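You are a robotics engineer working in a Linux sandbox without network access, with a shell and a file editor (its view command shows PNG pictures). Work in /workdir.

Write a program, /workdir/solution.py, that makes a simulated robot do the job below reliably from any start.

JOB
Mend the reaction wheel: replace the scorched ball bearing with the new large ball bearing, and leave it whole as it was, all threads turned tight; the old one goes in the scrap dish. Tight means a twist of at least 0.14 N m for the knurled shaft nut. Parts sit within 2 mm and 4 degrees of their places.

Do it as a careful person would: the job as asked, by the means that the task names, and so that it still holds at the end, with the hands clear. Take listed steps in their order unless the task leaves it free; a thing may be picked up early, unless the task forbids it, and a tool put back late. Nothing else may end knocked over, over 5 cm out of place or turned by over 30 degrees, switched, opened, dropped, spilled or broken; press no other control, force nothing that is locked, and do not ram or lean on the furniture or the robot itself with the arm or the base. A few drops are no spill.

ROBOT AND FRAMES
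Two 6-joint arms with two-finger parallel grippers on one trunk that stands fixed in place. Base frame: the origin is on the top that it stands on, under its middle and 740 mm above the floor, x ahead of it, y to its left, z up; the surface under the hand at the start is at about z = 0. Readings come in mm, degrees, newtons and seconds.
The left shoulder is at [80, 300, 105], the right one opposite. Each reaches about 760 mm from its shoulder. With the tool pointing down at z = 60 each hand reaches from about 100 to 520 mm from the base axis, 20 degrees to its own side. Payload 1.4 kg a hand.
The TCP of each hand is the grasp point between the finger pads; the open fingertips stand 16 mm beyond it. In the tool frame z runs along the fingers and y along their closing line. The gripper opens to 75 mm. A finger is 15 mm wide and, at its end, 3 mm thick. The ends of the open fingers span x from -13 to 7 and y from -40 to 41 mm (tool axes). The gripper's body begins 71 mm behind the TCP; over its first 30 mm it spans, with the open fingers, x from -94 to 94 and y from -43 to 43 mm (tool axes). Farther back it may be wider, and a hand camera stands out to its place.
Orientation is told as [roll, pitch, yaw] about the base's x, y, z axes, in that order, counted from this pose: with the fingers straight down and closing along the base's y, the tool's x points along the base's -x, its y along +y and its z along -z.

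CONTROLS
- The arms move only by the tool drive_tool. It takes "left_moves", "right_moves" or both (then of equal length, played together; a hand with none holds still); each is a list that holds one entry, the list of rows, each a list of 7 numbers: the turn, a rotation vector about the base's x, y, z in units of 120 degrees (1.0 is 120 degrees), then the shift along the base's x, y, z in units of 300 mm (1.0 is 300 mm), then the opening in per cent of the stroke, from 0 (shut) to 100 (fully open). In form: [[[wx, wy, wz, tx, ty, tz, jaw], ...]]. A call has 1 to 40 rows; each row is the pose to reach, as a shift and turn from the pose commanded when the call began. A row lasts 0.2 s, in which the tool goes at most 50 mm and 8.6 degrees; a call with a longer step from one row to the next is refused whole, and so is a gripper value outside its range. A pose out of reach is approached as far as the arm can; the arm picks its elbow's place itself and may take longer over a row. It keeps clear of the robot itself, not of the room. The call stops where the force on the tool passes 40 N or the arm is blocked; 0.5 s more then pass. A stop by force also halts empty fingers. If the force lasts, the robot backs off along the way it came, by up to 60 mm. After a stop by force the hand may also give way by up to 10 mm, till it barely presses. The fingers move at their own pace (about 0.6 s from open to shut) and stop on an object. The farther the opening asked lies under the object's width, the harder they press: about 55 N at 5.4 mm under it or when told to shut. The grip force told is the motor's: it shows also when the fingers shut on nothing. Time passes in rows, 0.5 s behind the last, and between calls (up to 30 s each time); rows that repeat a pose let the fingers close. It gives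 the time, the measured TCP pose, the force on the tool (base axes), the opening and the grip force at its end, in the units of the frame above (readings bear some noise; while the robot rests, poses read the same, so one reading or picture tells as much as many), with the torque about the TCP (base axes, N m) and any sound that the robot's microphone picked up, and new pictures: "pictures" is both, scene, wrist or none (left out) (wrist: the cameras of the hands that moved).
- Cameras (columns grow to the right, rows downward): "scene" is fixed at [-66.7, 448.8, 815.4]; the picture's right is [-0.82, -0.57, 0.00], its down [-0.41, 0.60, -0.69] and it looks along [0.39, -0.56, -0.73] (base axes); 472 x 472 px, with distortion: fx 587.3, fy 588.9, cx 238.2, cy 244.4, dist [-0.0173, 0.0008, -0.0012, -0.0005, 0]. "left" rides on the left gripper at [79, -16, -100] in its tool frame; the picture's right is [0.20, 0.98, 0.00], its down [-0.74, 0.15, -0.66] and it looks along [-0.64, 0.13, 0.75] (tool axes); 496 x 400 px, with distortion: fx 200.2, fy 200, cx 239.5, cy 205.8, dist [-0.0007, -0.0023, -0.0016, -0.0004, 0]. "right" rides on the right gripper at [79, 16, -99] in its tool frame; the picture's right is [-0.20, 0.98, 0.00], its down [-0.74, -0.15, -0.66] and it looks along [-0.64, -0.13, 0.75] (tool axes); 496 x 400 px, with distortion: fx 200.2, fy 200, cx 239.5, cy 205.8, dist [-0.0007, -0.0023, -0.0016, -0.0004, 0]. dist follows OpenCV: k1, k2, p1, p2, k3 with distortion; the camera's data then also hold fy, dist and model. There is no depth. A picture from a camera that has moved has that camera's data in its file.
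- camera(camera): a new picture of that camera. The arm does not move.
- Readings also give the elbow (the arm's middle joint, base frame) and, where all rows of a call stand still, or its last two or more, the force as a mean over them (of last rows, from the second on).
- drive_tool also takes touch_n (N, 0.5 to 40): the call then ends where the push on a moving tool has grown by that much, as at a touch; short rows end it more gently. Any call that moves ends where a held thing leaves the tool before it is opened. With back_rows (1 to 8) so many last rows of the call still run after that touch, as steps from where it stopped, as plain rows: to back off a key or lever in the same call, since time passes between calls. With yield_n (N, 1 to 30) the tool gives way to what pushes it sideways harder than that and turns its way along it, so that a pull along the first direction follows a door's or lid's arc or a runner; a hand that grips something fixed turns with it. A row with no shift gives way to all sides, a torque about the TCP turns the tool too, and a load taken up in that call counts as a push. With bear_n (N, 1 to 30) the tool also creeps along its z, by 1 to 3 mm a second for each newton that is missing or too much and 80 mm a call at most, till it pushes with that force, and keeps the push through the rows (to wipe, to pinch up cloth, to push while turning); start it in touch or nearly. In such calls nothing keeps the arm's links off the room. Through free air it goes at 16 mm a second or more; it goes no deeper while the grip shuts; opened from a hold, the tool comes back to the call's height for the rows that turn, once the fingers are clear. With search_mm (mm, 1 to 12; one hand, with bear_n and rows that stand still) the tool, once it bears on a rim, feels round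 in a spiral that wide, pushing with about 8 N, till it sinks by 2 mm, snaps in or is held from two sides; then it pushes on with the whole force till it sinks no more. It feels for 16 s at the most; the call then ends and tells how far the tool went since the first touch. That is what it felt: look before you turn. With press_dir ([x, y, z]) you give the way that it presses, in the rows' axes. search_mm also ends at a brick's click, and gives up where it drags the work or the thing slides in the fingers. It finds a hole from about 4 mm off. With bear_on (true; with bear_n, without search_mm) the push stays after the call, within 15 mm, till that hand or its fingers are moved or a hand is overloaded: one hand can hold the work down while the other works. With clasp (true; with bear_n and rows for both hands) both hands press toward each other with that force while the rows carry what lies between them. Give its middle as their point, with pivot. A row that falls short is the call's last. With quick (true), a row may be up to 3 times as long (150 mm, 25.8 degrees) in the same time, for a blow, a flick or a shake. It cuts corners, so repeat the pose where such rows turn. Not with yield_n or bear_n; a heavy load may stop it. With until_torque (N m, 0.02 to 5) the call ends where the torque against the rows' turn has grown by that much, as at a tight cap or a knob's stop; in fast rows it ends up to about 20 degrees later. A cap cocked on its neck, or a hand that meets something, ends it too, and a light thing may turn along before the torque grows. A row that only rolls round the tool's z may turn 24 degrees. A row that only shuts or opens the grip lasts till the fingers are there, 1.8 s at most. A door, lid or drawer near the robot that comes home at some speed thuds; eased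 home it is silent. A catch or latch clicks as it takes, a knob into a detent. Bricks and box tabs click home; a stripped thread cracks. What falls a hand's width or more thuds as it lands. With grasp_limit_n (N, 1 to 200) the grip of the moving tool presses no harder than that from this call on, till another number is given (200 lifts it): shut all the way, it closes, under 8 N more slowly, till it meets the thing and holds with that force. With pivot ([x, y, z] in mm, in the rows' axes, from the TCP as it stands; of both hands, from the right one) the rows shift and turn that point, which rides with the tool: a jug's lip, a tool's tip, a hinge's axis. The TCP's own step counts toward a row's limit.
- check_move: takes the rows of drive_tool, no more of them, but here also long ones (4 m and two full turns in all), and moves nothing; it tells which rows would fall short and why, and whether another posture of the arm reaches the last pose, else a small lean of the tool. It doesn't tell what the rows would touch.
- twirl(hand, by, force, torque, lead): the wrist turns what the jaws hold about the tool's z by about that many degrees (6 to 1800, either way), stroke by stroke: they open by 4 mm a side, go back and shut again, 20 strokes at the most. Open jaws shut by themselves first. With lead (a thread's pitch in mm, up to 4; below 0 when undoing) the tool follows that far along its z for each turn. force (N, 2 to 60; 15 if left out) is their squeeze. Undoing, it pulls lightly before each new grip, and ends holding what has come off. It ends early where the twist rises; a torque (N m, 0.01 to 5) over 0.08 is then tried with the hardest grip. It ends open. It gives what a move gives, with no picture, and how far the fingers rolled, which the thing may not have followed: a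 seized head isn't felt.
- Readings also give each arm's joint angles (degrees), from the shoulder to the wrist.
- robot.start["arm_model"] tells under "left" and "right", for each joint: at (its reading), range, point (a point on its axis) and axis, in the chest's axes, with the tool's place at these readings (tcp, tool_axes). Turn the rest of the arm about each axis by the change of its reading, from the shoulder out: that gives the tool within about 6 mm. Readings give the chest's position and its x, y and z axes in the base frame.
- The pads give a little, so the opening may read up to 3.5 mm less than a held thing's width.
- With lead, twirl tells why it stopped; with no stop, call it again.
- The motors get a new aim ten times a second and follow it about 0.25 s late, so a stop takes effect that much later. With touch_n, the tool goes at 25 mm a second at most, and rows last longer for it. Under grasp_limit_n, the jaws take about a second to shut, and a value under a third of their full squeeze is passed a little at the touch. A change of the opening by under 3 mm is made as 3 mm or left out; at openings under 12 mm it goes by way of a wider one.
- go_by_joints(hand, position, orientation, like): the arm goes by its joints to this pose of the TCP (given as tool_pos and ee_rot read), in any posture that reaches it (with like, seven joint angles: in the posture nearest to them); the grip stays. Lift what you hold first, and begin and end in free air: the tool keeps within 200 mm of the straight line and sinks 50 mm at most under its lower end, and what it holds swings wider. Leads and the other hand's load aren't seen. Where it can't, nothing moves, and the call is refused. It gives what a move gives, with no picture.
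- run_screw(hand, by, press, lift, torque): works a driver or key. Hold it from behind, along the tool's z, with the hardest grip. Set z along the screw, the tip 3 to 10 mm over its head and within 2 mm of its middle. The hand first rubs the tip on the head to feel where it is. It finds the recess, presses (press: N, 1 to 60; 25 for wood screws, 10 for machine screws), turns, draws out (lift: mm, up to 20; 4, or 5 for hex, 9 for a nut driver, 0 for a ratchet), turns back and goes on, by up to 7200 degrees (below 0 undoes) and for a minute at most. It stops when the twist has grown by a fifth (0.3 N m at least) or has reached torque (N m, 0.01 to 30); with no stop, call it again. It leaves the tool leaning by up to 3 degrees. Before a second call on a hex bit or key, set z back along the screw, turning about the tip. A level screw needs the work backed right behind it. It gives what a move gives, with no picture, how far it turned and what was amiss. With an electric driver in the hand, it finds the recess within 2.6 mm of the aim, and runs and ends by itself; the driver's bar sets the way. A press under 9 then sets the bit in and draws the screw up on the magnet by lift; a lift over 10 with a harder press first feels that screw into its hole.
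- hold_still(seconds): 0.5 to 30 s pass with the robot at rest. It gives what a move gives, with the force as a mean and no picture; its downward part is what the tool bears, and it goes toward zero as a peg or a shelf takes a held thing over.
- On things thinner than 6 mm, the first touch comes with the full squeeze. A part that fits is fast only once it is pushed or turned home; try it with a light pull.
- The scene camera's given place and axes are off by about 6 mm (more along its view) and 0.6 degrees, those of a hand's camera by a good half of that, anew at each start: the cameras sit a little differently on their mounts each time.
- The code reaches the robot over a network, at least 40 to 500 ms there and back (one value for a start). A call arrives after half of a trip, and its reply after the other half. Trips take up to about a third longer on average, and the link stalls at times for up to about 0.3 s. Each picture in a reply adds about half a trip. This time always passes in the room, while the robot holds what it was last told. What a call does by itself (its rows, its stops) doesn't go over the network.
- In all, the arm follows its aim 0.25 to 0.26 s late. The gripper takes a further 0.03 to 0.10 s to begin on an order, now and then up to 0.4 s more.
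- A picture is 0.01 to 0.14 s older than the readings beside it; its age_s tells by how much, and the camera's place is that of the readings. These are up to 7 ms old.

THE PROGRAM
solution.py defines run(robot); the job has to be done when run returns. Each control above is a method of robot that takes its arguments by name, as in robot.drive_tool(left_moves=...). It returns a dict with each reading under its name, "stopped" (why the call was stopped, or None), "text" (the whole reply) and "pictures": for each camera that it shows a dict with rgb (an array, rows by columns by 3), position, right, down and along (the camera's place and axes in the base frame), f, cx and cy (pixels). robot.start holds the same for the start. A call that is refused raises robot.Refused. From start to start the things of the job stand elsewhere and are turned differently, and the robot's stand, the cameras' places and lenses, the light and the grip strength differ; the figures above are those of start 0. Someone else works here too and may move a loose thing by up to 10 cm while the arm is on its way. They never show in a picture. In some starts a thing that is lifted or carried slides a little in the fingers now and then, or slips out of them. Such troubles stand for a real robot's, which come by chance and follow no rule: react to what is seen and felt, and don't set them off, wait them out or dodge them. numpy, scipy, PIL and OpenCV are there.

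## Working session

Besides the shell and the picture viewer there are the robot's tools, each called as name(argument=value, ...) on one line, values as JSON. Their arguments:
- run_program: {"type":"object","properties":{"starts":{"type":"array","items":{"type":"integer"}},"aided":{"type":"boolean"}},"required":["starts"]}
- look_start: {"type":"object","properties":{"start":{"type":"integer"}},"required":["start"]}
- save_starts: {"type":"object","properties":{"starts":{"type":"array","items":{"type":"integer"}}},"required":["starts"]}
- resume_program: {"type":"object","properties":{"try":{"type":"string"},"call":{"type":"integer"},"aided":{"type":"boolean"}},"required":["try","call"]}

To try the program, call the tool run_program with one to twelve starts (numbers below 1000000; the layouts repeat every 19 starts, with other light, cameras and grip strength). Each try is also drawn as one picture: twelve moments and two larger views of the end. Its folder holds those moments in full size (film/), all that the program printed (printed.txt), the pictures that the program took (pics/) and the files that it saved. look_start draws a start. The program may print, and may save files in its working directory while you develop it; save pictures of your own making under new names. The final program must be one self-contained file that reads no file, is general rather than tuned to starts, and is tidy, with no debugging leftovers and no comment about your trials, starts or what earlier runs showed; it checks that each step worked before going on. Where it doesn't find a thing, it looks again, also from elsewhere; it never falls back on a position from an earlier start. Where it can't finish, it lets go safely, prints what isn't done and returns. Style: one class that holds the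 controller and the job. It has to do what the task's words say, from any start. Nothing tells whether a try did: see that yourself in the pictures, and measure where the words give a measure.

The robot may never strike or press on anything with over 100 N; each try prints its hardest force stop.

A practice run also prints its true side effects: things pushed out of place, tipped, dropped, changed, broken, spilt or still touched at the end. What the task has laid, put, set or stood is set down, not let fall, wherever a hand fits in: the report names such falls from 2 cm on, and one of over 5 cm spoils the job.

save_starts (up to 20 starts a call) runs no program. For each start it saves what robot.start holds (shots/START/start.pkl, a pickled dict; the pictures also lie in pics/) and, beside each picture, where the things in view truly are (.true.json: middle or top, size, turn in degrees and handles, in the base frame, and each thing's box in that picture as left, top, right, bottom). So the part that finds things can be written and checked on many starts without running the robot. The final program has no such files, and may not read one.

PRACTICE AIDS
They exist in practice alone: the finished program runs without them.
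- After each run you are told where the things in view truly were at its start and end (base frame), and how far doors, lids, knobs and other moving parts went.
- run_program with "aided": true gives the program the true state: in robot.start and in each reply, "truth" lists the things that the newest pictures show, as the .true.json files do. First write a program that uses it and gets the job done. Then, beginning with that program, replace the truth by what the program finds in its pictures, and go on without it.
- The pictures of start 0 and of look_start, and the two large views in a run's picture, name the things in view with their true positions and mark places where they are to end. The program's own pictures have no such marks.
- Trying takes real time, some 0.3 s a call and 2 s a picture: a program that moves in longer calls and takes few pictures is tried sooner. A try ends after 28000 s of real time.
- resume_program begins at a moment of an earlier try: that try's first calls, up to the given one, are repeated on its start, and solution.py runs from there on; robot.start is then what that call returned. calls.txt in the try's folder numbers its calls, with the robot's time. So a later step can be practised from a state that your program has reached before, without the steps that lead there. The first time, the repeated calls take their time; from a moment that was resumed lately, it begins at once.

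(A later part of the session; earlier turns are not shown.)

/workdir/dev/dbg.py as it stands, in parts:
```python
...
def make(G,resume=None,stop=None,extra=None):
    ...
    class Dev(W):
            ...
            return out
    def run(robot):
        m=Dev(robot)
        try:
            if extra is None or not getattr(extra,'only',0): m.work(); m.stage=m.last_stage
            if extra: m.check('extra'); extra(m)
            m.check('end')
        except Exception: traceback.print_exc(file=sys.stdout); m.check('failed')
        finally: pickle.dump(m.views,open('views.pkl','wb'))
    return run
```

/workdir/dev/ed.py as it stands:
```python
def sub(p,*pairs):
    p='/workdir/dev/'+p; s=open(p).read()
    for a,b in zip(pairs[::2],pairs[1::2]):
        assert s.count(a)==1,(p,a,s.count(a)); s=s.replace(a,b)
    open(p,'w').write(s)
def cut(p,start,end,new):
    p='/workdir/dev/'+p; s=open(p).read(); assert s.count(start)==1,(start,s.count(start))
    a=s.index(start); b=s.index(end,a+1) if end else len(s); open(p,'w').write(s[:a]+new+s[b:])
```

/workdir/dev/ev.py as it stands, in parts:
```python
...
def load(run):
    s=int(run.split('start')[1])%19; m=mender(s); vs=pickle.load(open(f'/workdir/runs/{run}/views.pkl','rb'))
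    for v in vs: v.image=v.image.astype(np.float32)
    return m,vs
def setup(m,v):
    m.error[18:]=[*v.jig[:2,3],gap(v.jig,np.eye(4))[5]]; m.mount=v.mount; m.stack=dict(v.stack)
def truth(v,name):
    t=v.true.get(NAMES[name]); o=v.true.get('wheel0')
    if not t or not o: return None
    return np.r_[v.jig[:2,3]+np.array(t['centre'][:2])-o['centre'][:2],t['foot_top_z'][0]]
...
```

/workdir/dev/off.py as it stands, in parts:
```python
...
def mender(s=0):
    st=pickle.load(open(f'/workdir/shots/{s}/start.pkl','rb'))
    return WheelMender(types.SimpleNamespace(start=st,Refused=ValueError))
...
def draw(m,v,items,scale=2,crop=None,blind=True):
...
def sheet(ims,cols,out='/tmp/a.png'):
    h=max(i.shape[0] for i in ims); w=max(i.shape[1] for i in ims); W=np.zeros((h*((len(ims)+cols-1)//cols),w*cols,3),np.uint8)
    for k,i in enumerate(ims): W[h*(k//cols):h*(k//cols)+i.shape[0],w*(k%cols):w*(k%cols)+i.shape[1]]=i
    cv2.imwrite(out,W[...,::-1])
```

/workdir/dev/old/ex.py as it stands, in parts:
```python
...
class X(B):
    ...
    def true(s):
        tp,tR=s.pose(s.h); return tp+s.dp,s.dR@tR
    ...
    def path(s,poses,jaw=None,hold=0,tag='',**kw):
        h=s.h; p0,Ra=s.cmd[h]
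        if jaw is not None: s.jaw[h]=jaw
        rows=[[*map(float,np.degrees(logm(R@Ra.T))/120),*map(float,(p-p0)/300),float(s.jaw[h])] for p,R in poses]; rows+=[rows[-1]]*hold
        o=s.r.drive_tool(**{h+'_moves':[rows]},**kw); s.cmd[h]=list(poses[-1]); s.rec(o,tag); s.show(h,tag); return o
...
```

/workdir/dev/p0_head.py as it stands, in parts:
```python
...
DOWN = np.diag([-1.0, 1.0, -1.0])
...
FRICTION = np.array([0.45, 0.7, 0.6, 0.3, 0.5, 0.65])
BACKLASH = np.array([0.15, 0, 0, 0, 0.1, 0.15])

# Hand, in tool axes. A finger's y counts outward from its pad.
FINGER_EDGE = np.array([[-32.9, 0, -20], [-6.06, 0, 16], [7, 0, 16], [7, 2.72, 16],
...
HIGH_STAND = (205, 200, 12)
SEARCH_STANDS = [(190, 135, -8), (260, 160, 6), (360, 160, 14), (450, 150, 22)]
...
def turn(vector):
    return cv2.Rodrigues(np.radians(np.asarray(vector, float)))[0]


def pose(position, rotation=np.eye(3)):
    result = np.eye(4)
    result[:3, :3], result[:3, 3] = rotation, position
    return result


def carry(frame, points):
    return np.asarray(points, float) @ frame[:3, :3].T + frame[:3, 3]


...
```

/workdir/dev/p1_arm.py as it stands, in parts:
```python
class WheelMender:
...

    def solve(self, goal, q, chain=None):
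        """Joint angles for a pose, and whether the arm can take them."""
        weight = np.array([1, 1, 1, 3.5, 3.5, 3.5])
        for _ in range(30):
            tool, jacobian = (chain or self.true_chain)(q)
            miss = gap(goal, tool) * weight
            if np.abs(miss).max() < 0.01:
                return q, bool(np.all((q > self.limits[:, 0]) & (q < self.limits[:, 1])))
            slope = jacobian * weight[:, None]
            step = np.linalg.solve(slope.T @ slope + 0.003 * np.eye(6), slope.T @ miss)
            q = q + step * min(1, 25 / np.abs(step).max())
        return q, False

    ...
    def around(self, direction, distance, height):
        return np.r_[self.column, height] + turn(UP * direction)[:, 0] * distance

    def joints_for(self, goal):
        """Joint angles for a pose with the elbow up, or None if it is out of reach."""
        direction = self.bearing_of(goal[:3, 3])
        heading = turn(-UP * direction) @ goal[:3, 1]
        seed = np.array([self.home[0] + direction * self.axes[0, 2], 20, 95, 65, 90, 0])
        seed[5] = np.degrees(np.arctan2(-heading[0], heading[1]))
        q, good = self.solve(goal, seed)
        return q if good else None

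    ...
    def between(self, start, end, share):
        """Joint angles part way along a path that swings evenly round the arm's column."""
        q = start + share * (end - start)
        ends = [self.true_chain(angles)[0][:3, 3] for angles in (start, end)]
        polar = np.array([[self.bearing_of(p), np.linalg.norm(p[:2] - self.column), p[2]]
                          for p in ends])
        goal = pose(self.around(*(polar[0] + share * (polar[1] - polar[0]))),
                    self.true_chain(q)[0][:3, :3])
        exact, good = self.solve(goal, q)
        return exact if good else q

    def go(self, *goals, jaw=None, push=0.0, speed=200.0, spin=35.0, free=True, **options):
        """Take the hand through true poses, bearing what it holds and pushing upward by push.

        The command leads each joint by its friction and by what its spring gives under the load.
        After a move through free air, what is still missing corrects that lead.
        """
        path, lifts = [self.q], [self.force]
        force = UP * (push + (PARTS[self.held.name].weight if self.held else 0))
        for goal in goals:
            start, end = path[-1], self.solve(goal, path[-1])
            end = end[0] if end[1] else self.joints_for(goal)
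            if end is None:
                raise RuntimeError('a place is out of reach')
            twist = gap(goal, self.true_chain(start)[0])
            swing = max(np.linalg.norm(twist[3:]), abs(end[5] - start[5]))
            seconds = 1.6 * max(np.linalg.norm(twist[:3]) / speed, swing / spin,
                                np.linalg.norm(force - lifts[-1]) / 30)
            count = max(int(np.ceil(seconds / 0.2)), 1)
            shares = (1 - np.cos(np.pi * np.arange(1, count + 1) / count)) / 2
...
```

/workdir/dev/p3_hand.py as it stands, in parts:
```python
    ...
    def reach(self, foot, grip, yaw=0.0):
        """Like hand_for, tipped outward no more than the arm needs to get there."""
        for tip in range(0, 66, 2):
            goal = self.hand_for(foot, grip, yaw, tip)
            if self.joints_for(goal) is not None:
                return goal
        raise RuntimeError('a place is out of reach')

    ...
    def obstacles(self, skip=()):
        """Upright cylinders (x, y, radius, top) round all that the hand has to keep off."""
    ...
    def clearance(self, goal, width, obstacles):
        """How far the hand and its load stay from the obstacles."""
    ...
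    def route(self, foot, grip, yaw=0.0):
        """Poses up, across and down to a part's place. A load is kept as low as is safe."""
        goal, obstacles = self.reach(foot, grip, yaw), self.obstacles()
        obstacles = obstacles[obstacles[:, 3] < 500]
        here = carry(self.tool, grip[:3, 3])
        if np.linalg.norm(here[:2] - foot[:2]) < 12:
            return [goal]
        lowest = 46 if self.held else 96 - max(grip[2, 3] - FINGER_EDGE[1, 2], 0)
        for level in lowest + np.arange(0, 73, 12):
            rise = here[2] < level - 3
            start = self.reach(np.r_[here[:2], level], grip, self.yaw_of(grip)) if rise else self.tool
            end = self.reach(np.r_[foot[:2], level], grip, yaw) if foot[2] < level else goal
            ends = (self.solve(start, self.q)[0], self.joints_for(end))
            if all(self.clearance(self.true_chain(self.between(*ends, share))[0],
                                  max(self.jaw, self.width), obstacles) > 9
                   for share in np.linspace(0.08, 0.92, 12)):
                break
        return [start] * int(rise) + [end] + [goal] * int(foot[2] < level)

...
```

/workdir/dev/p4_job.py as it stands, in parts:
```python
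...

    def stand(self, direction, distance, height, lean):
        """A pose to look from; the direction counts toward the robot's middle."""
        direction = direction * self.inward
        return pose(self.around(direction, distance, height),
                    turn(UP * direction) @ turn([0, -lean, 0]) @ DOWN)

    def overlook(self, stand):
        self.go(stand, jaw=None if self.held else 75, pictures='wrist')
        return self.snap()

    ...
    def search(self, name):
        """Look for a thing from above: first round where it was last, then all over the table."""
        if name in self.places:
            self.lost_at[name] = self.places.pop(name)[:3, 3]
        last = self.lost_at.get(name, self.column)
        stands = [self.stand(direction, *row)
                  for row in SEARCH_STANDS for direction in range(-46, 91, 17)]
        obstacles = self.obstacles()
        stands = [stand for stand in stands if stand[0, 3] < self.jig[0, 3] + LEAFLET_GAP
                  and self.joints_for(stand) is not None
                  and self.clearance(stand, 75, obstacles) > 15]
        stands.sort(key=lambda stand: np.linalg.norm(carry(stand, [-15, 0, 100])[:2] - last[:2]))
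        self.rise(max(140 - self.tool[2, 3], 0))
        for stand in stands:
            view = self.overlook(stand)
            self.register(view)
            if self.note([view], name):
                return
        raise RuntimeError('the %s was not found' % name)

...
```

```bash
cd /workdir; for r in 018_start11 018_start8 018_start1; do echo $r; grep -E "Trying|!!" runs/$r/printed.txt | cut -c1-130; done; awk '/== tighten the nut/,0' runs/018_start3/printed.txt | grep -v "reg True\|fit nut [0-9 ]*0\.[0-3]" | cut -c1-230 | head -70; grep -v "reg True" runs/018_start18/printed.txt | cut -c1-150| sed -n 14,36p
```

```text
018_start11
   !! 10 None ['heard: pop']
   !! 187 stopped in row 20 (left hand): the torque grew by the amount asked; the commanded pose is now the measured one ['stopped
   !! 191 stopped in row 4 (left hand): the torque grew by the amount asked; the commanded pose is now the measured one ['stopped 
   !! 208 None ['heard: snap']
018_start8
   !! 23 None ['heard: pop']
   !! 196 stopped in row 21 (left hand): the torque grew by the amount asked; the commanded pose is now the measured one ['stopped
   !! 201 stopped in row 12 (left hand): the torque grew by the amount asked; the commanded pose is now the measured one ['stopped
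   !! 218 None ['heard: snap']
018_start1
   !! 12 None ['heard: pop']
   !! 168 stopped in row 20 (left hand): the torque grew by the amount asked; the commanded pose is now the measured one ['stopped
   !! 178 stopped in row 5 (left hand): the torque grew by the amount asked; the commanded pose is now the measured one ['stopped 
   !! 182 stopped in row 3 (left hand): the torque grew by the amount asked; the commanded pose is now the measured one ['stopped 
   !! 197 None ['heard: snap']
== tighten the nut: checkpoint 146 t=258 bias [0.06 -0.18 0.07 -0.18 -0.00 -0.10] lag [0.47 0.73 0.57 0.57 0.43 0.33] err [-0.9 0.7 -1.0 -1.4 0.5 1.7] jig [284.0 82.4 1.4] {'dish': '[46 -292]', 'cover': '[4 168]', 'nut': '[-123 21
   TRUTH large bal [0 0] z26 tilt0 | wheel cov [4 168] z0 tilt0 | scrap dis [50 -290] z0 tilt0 | flywheel [0 0] z27 tilt0 | small bal [0 0] z54 tilt0 | knurled s [-122 22] z0 tilt0 | scorched  [51 -290] z4 tilt0
 147 t263 go [-122.8 22.1 54.0] miss [0.7 1.3 2.1 0.0 0.2 0.4] F [0.2 -0.6 1.3] Tz 0.02 w 48.2 
     fit nut 57 0.98 at [-121.87 22.84 2.73] tilt [0.0 -0.1] moved [1.4 1.8 2.7 0.1 0.0] sd [0.15 0.32 0.49 0.28 0.28]
     fit nut 4 0.50 at [-387.43 -121.19 0.19] tilt [0.0 0.0] moved [6.0 -15.2 0.2 -0.0 0.0] sd [2.81 2.04 1.33 0.30 0.30]
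     fit nut 57 0.98 at [-121.87 22.84 2.72] tilt [0.0 -0.1] moved [-0.8 -2.2 2.7 0.1 0.0] sd [0.15 0.32 0.49 0.28 0.28]
     fit nut 57 0.98 at [-121.87 22.83 2.72] tilt [0.0 -0.1] moved [5.4 12.6 2.7 0.1 0.0] sd [0.15 0.32 0.49 0.28 0.28]
     fit nut 57 0.98 at [-121.88 22.83 2.72] tilt [0.0 -0.1] moved [0.5 1.4 2.7 0.1 0.0] sd [0.15 0.32 0.49 0.28 0.28]
     fit nut 57 0.98 at [-121.88 22.83 2.71] tilt [0.0 -0.1] moved [-11.6 5.3 2.7 0.1 0.0] sd [0.15 0.32 0.49 0.28 0.28]
 148 t265 go [-121.3 23.7 21.7] miss [0.0 -1.1 0.4 0.2 -0.1 -0.2] F [-0.4 -0.7 0.6] Tz 0.01 w 48.2 
     fit nut 56 0.97 at [-121.83 22.67 2.29] tilt [0.2 -0.0] moved [-0.1 -0.2 -0.4 -0.1 0.1] sd [0.14 0.32 0.36 0.27 0.27]
 149 t266 go [-121.3 23.5 20.8] miss [0.6 0.4 0.9 -0.1 -0.3 -0.2] F [-0.4 1.8 -0.2] Tz -0.01 w 48.2 
     fit nut 56 0.97 at [-121.66 22.58 2.56] tilt [0.3 0.1] moved [0.2 0.0 0.3 -0.1 0.2] sd [0.14 0.32 0.36 0.27 0.27]
 150 jaw 0 -> 26.6 56.5 moved [0.3 -0.2 0.1 0.0 -0.1 -0.1]
 151 t268 go [-120.6 23.0 38.0] miss [-0.8 0.0 -1.4 0.4 0.3 0.2] F [0.4 0.5 -2.3] Tz 0.00 w 26.6 
     fit nut 24 0.59 at [-120.12 22.07 22.18] tilt [0.2 0.6] moved [0.6 -0.2 0.1 -0.2 0.4] sd [0.40 0.79 0.86 0.69 0.82]
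     fit nut 24 0.59 at [-119.92 22.61 22.75] tilt [0.1 0.2] moved [0.3 -0.5 -0.4 0.2 0.3] sd [0.54 1.08 1.17 0.86 1.03]
   !! 152 stopped in row 5 (left hand): the held thing left the tool; the commanded pose is now the measured one ['stopped in row 5 (left hand): the held thing left the tool; the commanded pose is now the measured one']
Trying again, as the nut slipped out of the fingers.
== recover: checkpoint 153 t=271 bias [-0.02 -0.33 -0.15 0.18 0.11 -0.21] lag [0.31 0.64 0.39 0.37 0.49 0.33] err [-1.0 0.8 -1.1 -1.2 0.5 1.7] jig [283.7 82.8 1.5] {'dish': '[46 -293]', 'cover': '[5 167]', 'old bearing': '[47 -294
   TRUTH large bal [0 0] z26 tilt0 | wheel cov [4 168] z0 tilt0 | scrap dis [50 -290] z0 tilt0 | flywheel [0 0] z27 tilt0 | small bal [0 0] z54 tilt0 | knurled s [-222 44] z3 tilt164 | scorched  [51 -290] z4 tilt0
 154 jaw 42 -> 42.5 0.1 moved [-0.5 -0.1 -0.2 -0.0 0.0 -0.1]
 155 t273 go [-116.5 22.2 140.0] miss [0.3 -0.5 -1.4 0.2 0.1 -0.1] F [-0.4 2.1 -1.3] Tz -0.02 w 42.5 
 156 t277 go [-1.7 1.7 155.3] miss [0.8 -0.7 -0.5 -0.1 0.0 0.4] F [-2.5 1.5 -1.3] Tz 0.00 w 42.5 
     nut height None guess 2.00
     nut height None guess 6.00
     shaft height nut None
== recovered: checkpoint 156 t=277 bias [-0.06 -0.26 -0.19 0.12 0.08 -0.08] lag [0.33 0.69 0.41 0.40 0.51 0.40] err [-0.9 0.8 -1.1 -1.2 0.6 1.7] jig [283.7 82.9 1.5] {'dish': '[46 -293]', 'cover': '[5 167]', 'old bearing': '[47 -2
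   TRUTH large bal [0 0] z26 tilt0 | wheel cov [4 168] z0 tilt0 | scrap dis [50 -290] z0 tilt0 | flywheel [0 0] z27 tilt0 | small bal [0 0] z54 tilt0 | knurled s [-222 44] z3 tilt164 | scorched  [51 -290] z4 tilt0
 157 t278 go [-5.0 1.2 156.6] miss [0.0 0.0 0.0 0.0 0.0 0.1] F [-1.9 1.1 0.1] Tz 0.02 w 42.5 
 158 t280 go [-116.0 62.5 135.0] miss [-3.6 0.5 -1.5 0.4 0.5 0.2] F [1.9 -1.4 0.3] Tz 0.01 w 74.9 {'jaw': 75}
     fit nut 29 0.50 at [-238.21 48.61 0.10] tilt [-0.1 -0.1] moved [-2.4 -2.1 0.1 0.1 -0.1] sd [0.38 0.32 1.04 0.30 0.29]
     fit nut 11 0.50 at [12.83 -227.06 1.85] tilt [-0.0 -0.0] moved [0.5 -1.9 1.9 0.0 -0.0] sd [1.38 2.47 1.78 0.30 0.30]
     fit nut 29 0.50 at [-238.21 48.61 0.09] tilt [-0.1 -0.1] moved [0.2 0.5 0.1 0.1 -0.1] sd [0.38 0.32 1.04 0.30 0.29]
 159 t282 go [-167.0 39.5 135.0] miss [0.3 -2.1 -1.8 0.4 0.1 0.1] F [0.5 -1.2 -0.2] Tz -0.02 w 74.9 {'jaw': 75}
     fit nut 33 0.57 at [-238.35 49.22 2.43] tilt [-0.0 0.0] moved [-1.6 -0.3 2.4 -0.0 -0.0] sd [0.19 0.29 1.03 0.30 0.30]
     fit nut 34 0.59 at [-238.35 49.22 2.44] tilt [-0.0 0.0] moved [0.8 1.2 2.4 -0.0 -0.0] sd [0.19 0.29 1.03 0.30 0.30]
 160 t284 go [-78.2 3.6 160.0] miss [2.5 0.1 0.2 -0.0 -0.5 0.0] F [-3.3 2.3 -2.1] Tz 0.03 w 74.9 {'jaw': 75}
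 161 t286 go [-148.5 -28.0 160.0] miss [1.1 -0.6 0.6 0.2 0.3 -0.0] F [0.4 0.8 0.1] Tz -0.01 w 74.9 {'jaw': 75}
     fit nut 25 0.43 at [110.12 -96.10 0.40] tilt [-0.0 0.0] moved [-1.1 8.3 0.4 -0.0 -0.0] sd [2.22 1.12 1.72 0.30 0.29]
Trying again, as a place is out of reach.
== recover: checkpoint 161 t=286 bias [-0.05 0.01 -0.10 0.14 0.02 0.00] lag [0.43 0.55 0.51 0.34 0.41 0.34] err [-0.9 0.8 -1.0 -1.4 0.6 1.6] jig [283.6 82.7 1.3] {'dish': '[47 -292]', 'cover': '[4 167]', 'old bearing': '[48 -294]'
   TRUTH large bal [0 0] z26 tilt0 | wheel cov [4 168] z0 tilt0 | scrap dis [50 -290] z0 tilt0 | flywheel [0 0] z27 tilt0 | small bal [0 0] z54 tilt0 | knurled s [-222 44] z3 tilt164 | scorched  [51 -290] z4 tilt0
 162 jaw 75 -> 74.9 0.0 moved [-0.1 -0.1 -0.2 0.1 0.0 0.0]
 163 t287 go [-148.7 -27.5 157.7] miss [-0.0 0.2 -0.0 0.1 0.0 0.0] F [0.4 -0.1 -0.7] Tz -0.03 w 74.9 
 164 t290 go [-1.7 1.7 155.3] miss [-1.4 -1.5 2.9 -0.1 0.0 0.0] F [-1.7 0.1 -1.7] Tz 0.02 w 74.9 
     nut height None guess 2.00
     nut height None guess 6.00
     shaft height nut None
== recovered: checkpoint 164 t=290 bias [0.10 0.03 -0.37 0.41 0.01 0.16] lag [0.35 0.56 0.66 0.19 0.41 0.33] err [-0.9 0.7 -0.9 -1.4 0.6 1.6] jig [283.6 82.7 1.3] {'dish': '[47 -292]', 'cover': '[4 167]', 'old bearing': '[48 -294]
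   TRUTH large bal [0 0] z26 tilt0 | wheel cov [4 168] z0 tilt0 | scrap dis [50 -290] z0 tilt0 | flywheel [0 0] z27 tilt0 | small bal [0 0] z54 tilt0 | knurled s [-222 44] z3 tilt164 | scorched  [51 -290] z4 tilt0
 165 t290 go [-0.2 4.0 155.4] miss [-0.1 0.0 0.1 -0.1 -0.1 -0.0] F [-1.5 1.4 -2.2] Tz 0.01 w 74.9 
 166 t292 go [-116.1 62.3 135.0] miss [-0.8 0.6 0.5 0.0 0.3 0.2] F [1.3 -1.5 1.1] Tz -0.03 w 74.9 {'jaw': 75}
     fit nut 31 0.53 at [-238.49 48.42 -0.80] tilt [-0.1 -0.1] moved [-3.3 -2.0 -0.8 0.1 -0.1] sd [0.35 0.31 1.01 0.30 0.29]
     fit nut 31 0.53 at [-238.48 48.43 -0.77] tilt [-0.1 -0.1] moved [0.1 0.3 -0.8 0.1 -0.1] sd [0.35 0.31 1.01 0.30 0.29]
 167 t294 go [-167.2 39.2 135.0] miss [0.3 -3.2 -0.6 -0.3 -0.1 -0.4] F [1.1 0.9 -0.7] Tz -0.07 w 74.9 {'jaw': 75}
     fit nut 32 0.55 at [-238.52 49.03 2.09] tilt [-0.0 -0.0] moved [-1.4 -1.1 2.1 0.0 -0.0] sd [0.21 0.31 1.13 0.30 0.30]
     fit nut 32 0.55 at [-238.52 49.03 2.08] tilt [-0.0 -0.0] moved [0.6 1.4 2.1 0.0 -0.0] sd [0.21 0.31 1.12 0.30 0.30]
 168 t296 go [-78.2 3.4 160.0] miss [2.1 0.1 0.1 -0.2 -0.5 0.1] F [-1.4 0.7 -0.4] Tz 0.02 w 74.9 {'jaw': 75}
     fit nut 25 0.43 at [142.01 3.04 -0.07] tilt [-0.1 0.0] moved [5.6 1.3 -0.1 -0.0 -0.1] sd [2.24 0.51 1.76 0.30 0.30]
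 169 t297 go [-148.5 -28.2 160.0] miss [0.5 -1.3 -1.8 0.4 0.0 -0.0] F [1.1 -0.8 1.4] Tz 0.01 w 74.9 {'jaw': 75}
Trying again, as a place is out of reach.
== recover: checkpoint 169 t=297 bias [0.08 0.37 -0.39 0.14 0.08 0.06] lag [0.45 0.35 0.58 0.27 0.32 0.37] err [-0.9 0.7 -0.8 -1.5 0.6 1.6] jig [283.7 82.8 1.2] {'dish': '[47 -292]', 'cover': '[4 167]', 'old bearing': '[48 -294]'}
   TRUTH large bal [0 0] z26 tilt0 | wheel cov [4 168] z0 tilt0 | scrap dis [50 -290] z0 tilt0 | flywheel [0 0] z27 tilt0 | small bal [0 0] z54 tilt0 | knurled s [-222 44] z3 tilt164 | scorched  [51 -290] z4 tilt0
 170 jaw 75 -> 74.9 0.2 moved [0.0 -0.0 -0.1 0.1 0.0 0.0]
 171 t299 go [-148.3 -26.8 160.4] miss [1.0 0.2 -0.2 0.0 -0.0 0.1] F [0.7 -0.9 0.6] Tz 0.00 w 74.9 
 172 t301 go [-1.7 1.7 155.3] miss [-0.8 0.4 -1.2 -0.0 0.1 -0.1] F [-3.0 1.4 -1.5] Tz 0.02 w 74.9 
     nut height None guess 2.00
     nut height None guess 6.00
     shaft height nut None
     dish (104, np.float64(0.95), '[5.3 -187.6 0.6]', 4)
     fit new bearing 10 0.17 at [194.67 80.16 1.59] tilt [0.0 0.0] moved [-1.7 11.2 1.6 -0.0 0.0] sd [2.38 0.61 1.96 0.30 0.30]
     fit new bearing 9 0.15 at [196.21 104.66 0.32] tilt [-0.0 -0.0] moved [-6.5 7.3 0.3 0.0 -0.0] sd [2.61 0.61 1.86 0.30 0.30]
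 7 t21 go [-189.3 -96.0 203.9] miss [0.8 1.5 -0.9 0.2 -0.1 0.0] F [0.5 1.6 -1.3] Tz -0.01 w 75.0 
 8 t27 go [-36.8 302.1 160.0] miss [1.0 -0.7 0.4 -0.2 -0.3 -0.0] F [-0.7 -1.4 -1.3] Tz -0.02 w 75.0 {'jaw': 75}
     reg False 
 9 t29 go [7.7 239.4 160.0] miss [-3.1 0.1 -1.5 -0.2 0.5 0.8] F [1.2 1.5 1.4] Tz -0.05 w 75.0 {'jaw': 75}
     reg False 
     fit new bearing 6 0.10 at [189.01 51.67 -0.19] tilt [-0.0 0.0] moved [5.0 -10.9 -0.2 -0.0 -0.0] sd [2.23 0.92 2.00 0.30 0.30]
 10 t31 go [33.7 89.6 160.0] miss [-0.4 -2.3 -0.4 0.0 -0.2 -0.5] F [2.8 0.9 1.0] Tz -0.04 w 75.0 {'jaw': 75}
 11 t33 go [12.8 16.7 160.0] miss [0.9 1.5 -1.2 0.1 0.1 0.3] F [1.9 0.0 1.4] Tz -0.02 w 75.0 {'jaw': 75}
 12 t36 go [-157.3 -129.2 160.0] miss [1.2 -1.6 0.3 0.1 -0.4 0.1] F [-1.2 1.8 -1.8] Tz 0.02 w 75.0 {'jaw': 75}
 13 t40 go [31.5 167.2 160.0] miss [-3.7 -4.0 0.9 -0.6 0.2 -1.1] F [0.4 -1.0 -0.6] Tz -0.01 w 75.0 {'jaw': 75}
 14 t44 go [-28.3 -48.5 160.0] miss [3.5 -2.9 0.4 0.2 -0.2 0.4] F [0.3 0.4 -1.0] Tz 0.02 w 75.0 {'jaw': 75}
     fit new bearing 5 0.08 at [200.70 112.12 0.44] tilt [-0.0 0.0] moved [4.0 11.3 0.4 -0.0 -0.0] sd [2.51 0.88 1.89 0.30 0.30]
 15 t45 go [-86.6 -98.7 160.0] miss [1.0 2.9 -0.0 0.1 -0.0 -0.0] F [-2.4 2.3 -1.6] Tz -0.05 w 75.0 {'jaw': 75}
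 16 t50 go [34.2 372.0 160.0] miss [3.0 -2.2 -1.9 -0.9 -0.5 -0.3] F [-1.6 -1.1 -1.1] Tz -0.02 w 75.0 {'jaw': 75}
     reg False 
 17 t52 go [96.1 285.5 160.0] miss [-0.9 -3.3 2.0 -0.1 -0.1 -0.3] F [-0.6 0.6 0.7] Tz 0.01 w 75.0 {'jaw': 75}
     reg False 
 18 t55 go [132.9 78.2 160.0] miss [-0.4 1.3 2.2 0.7 -0.4 0.1] F [2.3 1.0 0.8] Tz -0.04 w 75.0 {'jaw': 75}
 19 t56 go [104.5 -24.0 160.0] miss [2.3 0.6 0.7 0.1 -0.5 0.3] F [-0.6 0.3 -0.8] Tz -0.04 w 75.0 {'jaw': 75}
     fit new bearing 7 0.12 at [172.37 111.70 1.04] tilt [-0.0 -0.0] moved [-5.8 8.7 1.0 0.0 -0.0] sd [1.74 1.02 2.13 0.30 0.30]
```

View /workdir/runs/018_start3/film.png

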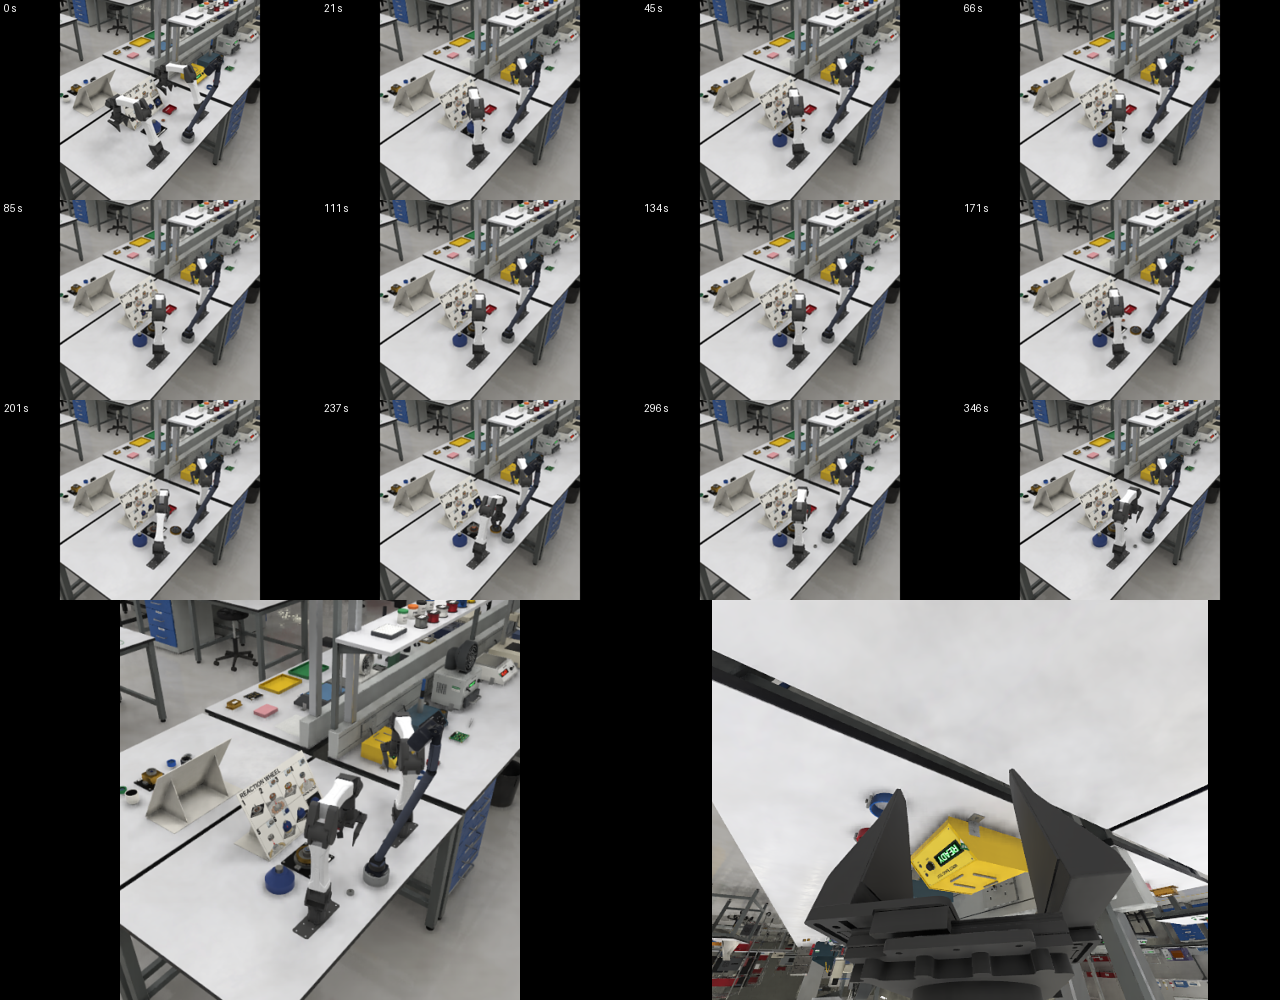

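```bash
cd /workdir; cat > /tmp/e7.py <<'EOF'
import sys; sys.path.insert(0,'/workdir/dev')
from ev import *
m,vs=load('018_start3'); ims=[]
for v in vs:
    if v.n in (147,148,151,158,159,167):
        setup(m,v); t=truth(v,'nut'); print(v.n,v.true['knurled shaft nut'])
        if v.n>155: t=carry(v.jig,[-238.3,49,0])
        if v.n==151: t=carry(v.tool,v.held.pose[:3,3])
        ims.append(draw(m,v,[],6,(t+[0,0,7],200),blind=False))
sheet(ims,3)
EOF
python3 /tmp/e7.py | cut -c1-400
```

```text
147 {'name': 'knurled shaft nut', 'centre': [148.0, 102.0, 7.0], 'size': [28.0, 28.0, 14.0], 'yaw': -179.0, 'tilt': 0, 'foot_top_z': [0.0, 14.0]}
148 {'name': 'knurled shaft nut', 'centre': [148.0, 102.0, 7.0], 'size': [28.0, 28.0, 14.0], 'yaw': -179.0, 'tilt': 0, 'foot_top_z': [0.0, 14.0]}
151 {'name': 'knurled shaft nut', 'centre': [149.0, 101.0, 26.0], 'size': [28.0, 28.0, 14.0], 'yaw': -179.0, 'tilt': 1, 'foot_top_z': [19.0, 33.0]}
158 {'name': 'knurled shaft nut', 'centre': [48.0, 124.0, 14.0], 'size': [28.0, 28.0, 14.0], 'yaw': -36.0, 'tilt': 164, 'foot_top_z': [3.0, 26.0]}
159 {'name': 'knurled shaft nut', 'centre': [48.0, 124.0, 14.0], 'size': [28.0, 28.0, 14.0], 'yaw': -36.0, 'tilt': 164, 'foot_top_z': [3.0, 26.0]}
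167 {'name': 'knurled shaft nut', 'centre': [48.0, 124.0, 14.0], 'size': [28.0, 28.0, 14.0], 'yaw': -36.0, 'tilt': 164, 'foot_top_z': [3.0, 26.0]}
```

View /tmp/a.png

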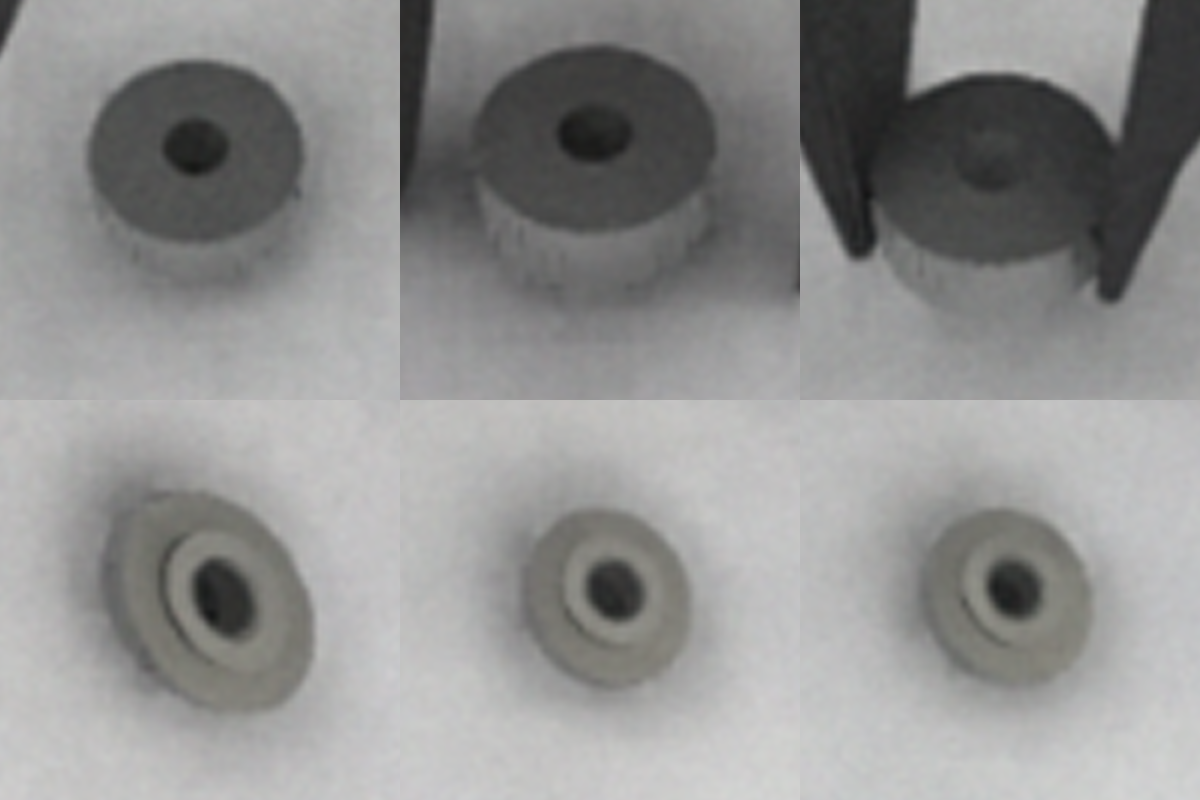

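```bash
cd /workdir; cat > /tmp/ed1.py <<'EOF'
import sys; sys.path.insert(0,'/workdir/dev')
from ed import *
sub('p1_arm.py',"def solve(self, goal, q, chain=None):","def solve(self, goal, q, chain=None, slack=0.0):",
 "return q, bool(np.all((q > self.limits[:, 0]) & (q < self.limits[:, 1])))","return q, bool(np.all(np.abs(q - np.clip(q, *self.limits.T)) <= slack))",
 "def joints_for(self, goal):","def joints_for(self, goal, slack=0.0):",
 "q, good = self.solve(goal, seed)","q, good = self.solve(goal, seed, slack=slack)",
 "start, end = path[-1], self.solve(goal, path[-1])\n            end = end[0] if end[1] else self.joints_for(goal)","start, end = path[-1], self.solve(goal, path[-1], slack=SLACK)\n            end = end[0] if end[1] else self.joints_for(goal, SLACK)",
 "exact, good = self.solve(goal, q)","exact, good = self.solve(goal, q, slack=SLACK)")
sub('p0_head.py',"BACKLASH = np.array([0.15, 0, 0, 0, 0.1, 0.15])\n","BACKLASH = np.array([0.15, 0, 0, 0, 0.1, 0.15])\nSLACK = 1.5  # how much of the margin to its limits a joint may use once a move is planned\n")
cut('p4_job.py',"    def stand(self","    def overlook",'''    def stand(self, direction, distance, height, lean):
        """A pose to look from; the direction counts toward the robot's middle."""
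        place = self.around(direction * self.inward, distance, height)
        return self.reach(place, pose([0, 0, 0], turn([0, lean, 0]) @ DOWN))

''')
sub('p4_job.py',"""                  and self.joints_for(stand) is not None
""","")
sub('p3_hand.py',"ends = (self.solve(start, self.q)[0], self.joints_for(end))","ends = (self.solve(start, self.q)[0], self.joints_for(end, SLACK))")
sub('dbg.py',"""    def run(robot):
        m=Dev(robot)
""","""    def run(robot):
        out=sys.stdout; sys.stdout=open('log.txt','w')
        try: run2(robot)
        finally:
            sys.stdout.close(); sys.stdout=out; L=open('log.txt').read().split('\\n')
            keep=[]
            for i,l in enumerate(L):
                if l.startswith(('Trying','Stopped','The ','Traceback','##')) or 'Error' in l: keep.append(l[:200])
                if l.startswith('== recover:'): keep+=[l[:36],L[i+1][:260]]
            print('\\n'.join(keep[:14]+[l[:260] for l in L[-2:-1]]))
    def run2(robot):
        m=Dev(robot)
""")
EOF
python3 /tmp/ed1.py; cat > /tmp/e8.py <<'EOF'
import sys; sys.path.insert(0,'/workdir/dev')
from ev import *
m=mender(0)
for e in (-3,0,3):
  m.error[3]=e
  for row in SEARCH_STANDS+[HIGH_STAND]:
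    s=m.stand(56,*row); print(row,s[:3,3],s[:3,2],m.joints_for(s),m.clearance(s,75,m.obstacles()))
EOF
python3 /tmp/e8.py; python3 dev/mk.py
```

```text
(190, 135, -8) [166.15 142.48 135.  ] [-0.06  0.09 -0.99] [ 56.01  -2.9  106.48  85.42  90.     0.01] 31.519364194586103
(260, 160, 6) [205.29  84.45 160.  ] [ 0.06 -0.09 -0.99] [56.01  1.91 93.91 81.17 90.    0.01] 79.46385844532156
(360, 160, 14) [261.21   1.55 160.  ] [ 0.14 -0.2  -0.97] [56.01 16.86 76.34 75.8  90.    0.01] 133.1743263869056
(450, 150, 22) [311.54 -73.07 150.  ] [ 0.21 -0.31 -0.93] [56.01 30.8  59.76 70.44 90.    0.01] 150.59717871260418
(205, 200, 12) [174.53 130.05 200.  ] [ 0.14 -0.2  -0.97] [ 56.01 -15.    99.33  84.66  90.     0.01] 8.45949283517163
(190, 135, -8) [166.15 142.48 135.  ] [-0.08  0.12 -0.99] [ 56.01  -1.13 105.35  83.78  90.     0.01] 34.59900845500988
(260, 160, 6) [205.29  84.45 160.  ] [ 0.06 -0.09 -0.99] [56.01  1.91 93.91 78.17 90.    0.01] 79.46385844532156
(360, 160, 14) [261.21   1.55 160.  ] [ 0.14 -0.2  -0.97] [56.01 16.86 76.34 72.8  90.    0.01] 133.1743263869056
(450, 150, 22) [311.54 -73.07 150.  ] [ 0.21 -0.31 -0.93] [56.01 30.8  59.77 67.43 90.    0.01] 150.59717871260418
(205, 200, 12) [174.53 130.05 200.  ] [ 0.12 -0.17 -0.98] [ 56.01 -13.22  97.94  83.28  90.     0.01] 12.226423662663962
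(190, 135, -8) [166.15 142.48 135.  ] [-0.08  0.12 -0.99] [ 56.01  -1.13 105.35  80.78  90.     0.01] 34.59900845500988
(260, 160, 6) [205.29  84.45 160.  ] [ 0.06 -0.09 -0.99] [56.01  1.91 93.91 75.17 90.    0.01] 79.46385844532156
(360, 160, 14) [261.21   1.55 160.  ] [ 0.14 -0.2  -0.97] [56.01 16.86 76.34 69.8  90.    0.01] 133.1743263869056
(450, 150, 22) [311.54 -73.07 150.  ] [ 0.21 -0.31 -0.93] [56.01 30.8  59.77 64.43 90.    0.01] 150.59717871260418
(205, 200, 12) [174.53 130.05 200.  ] [ 0.12 -0.17 -0.98] [ 56.01 -13.22  97.94  80.28  90.     0.01] 12.226423662663962
```

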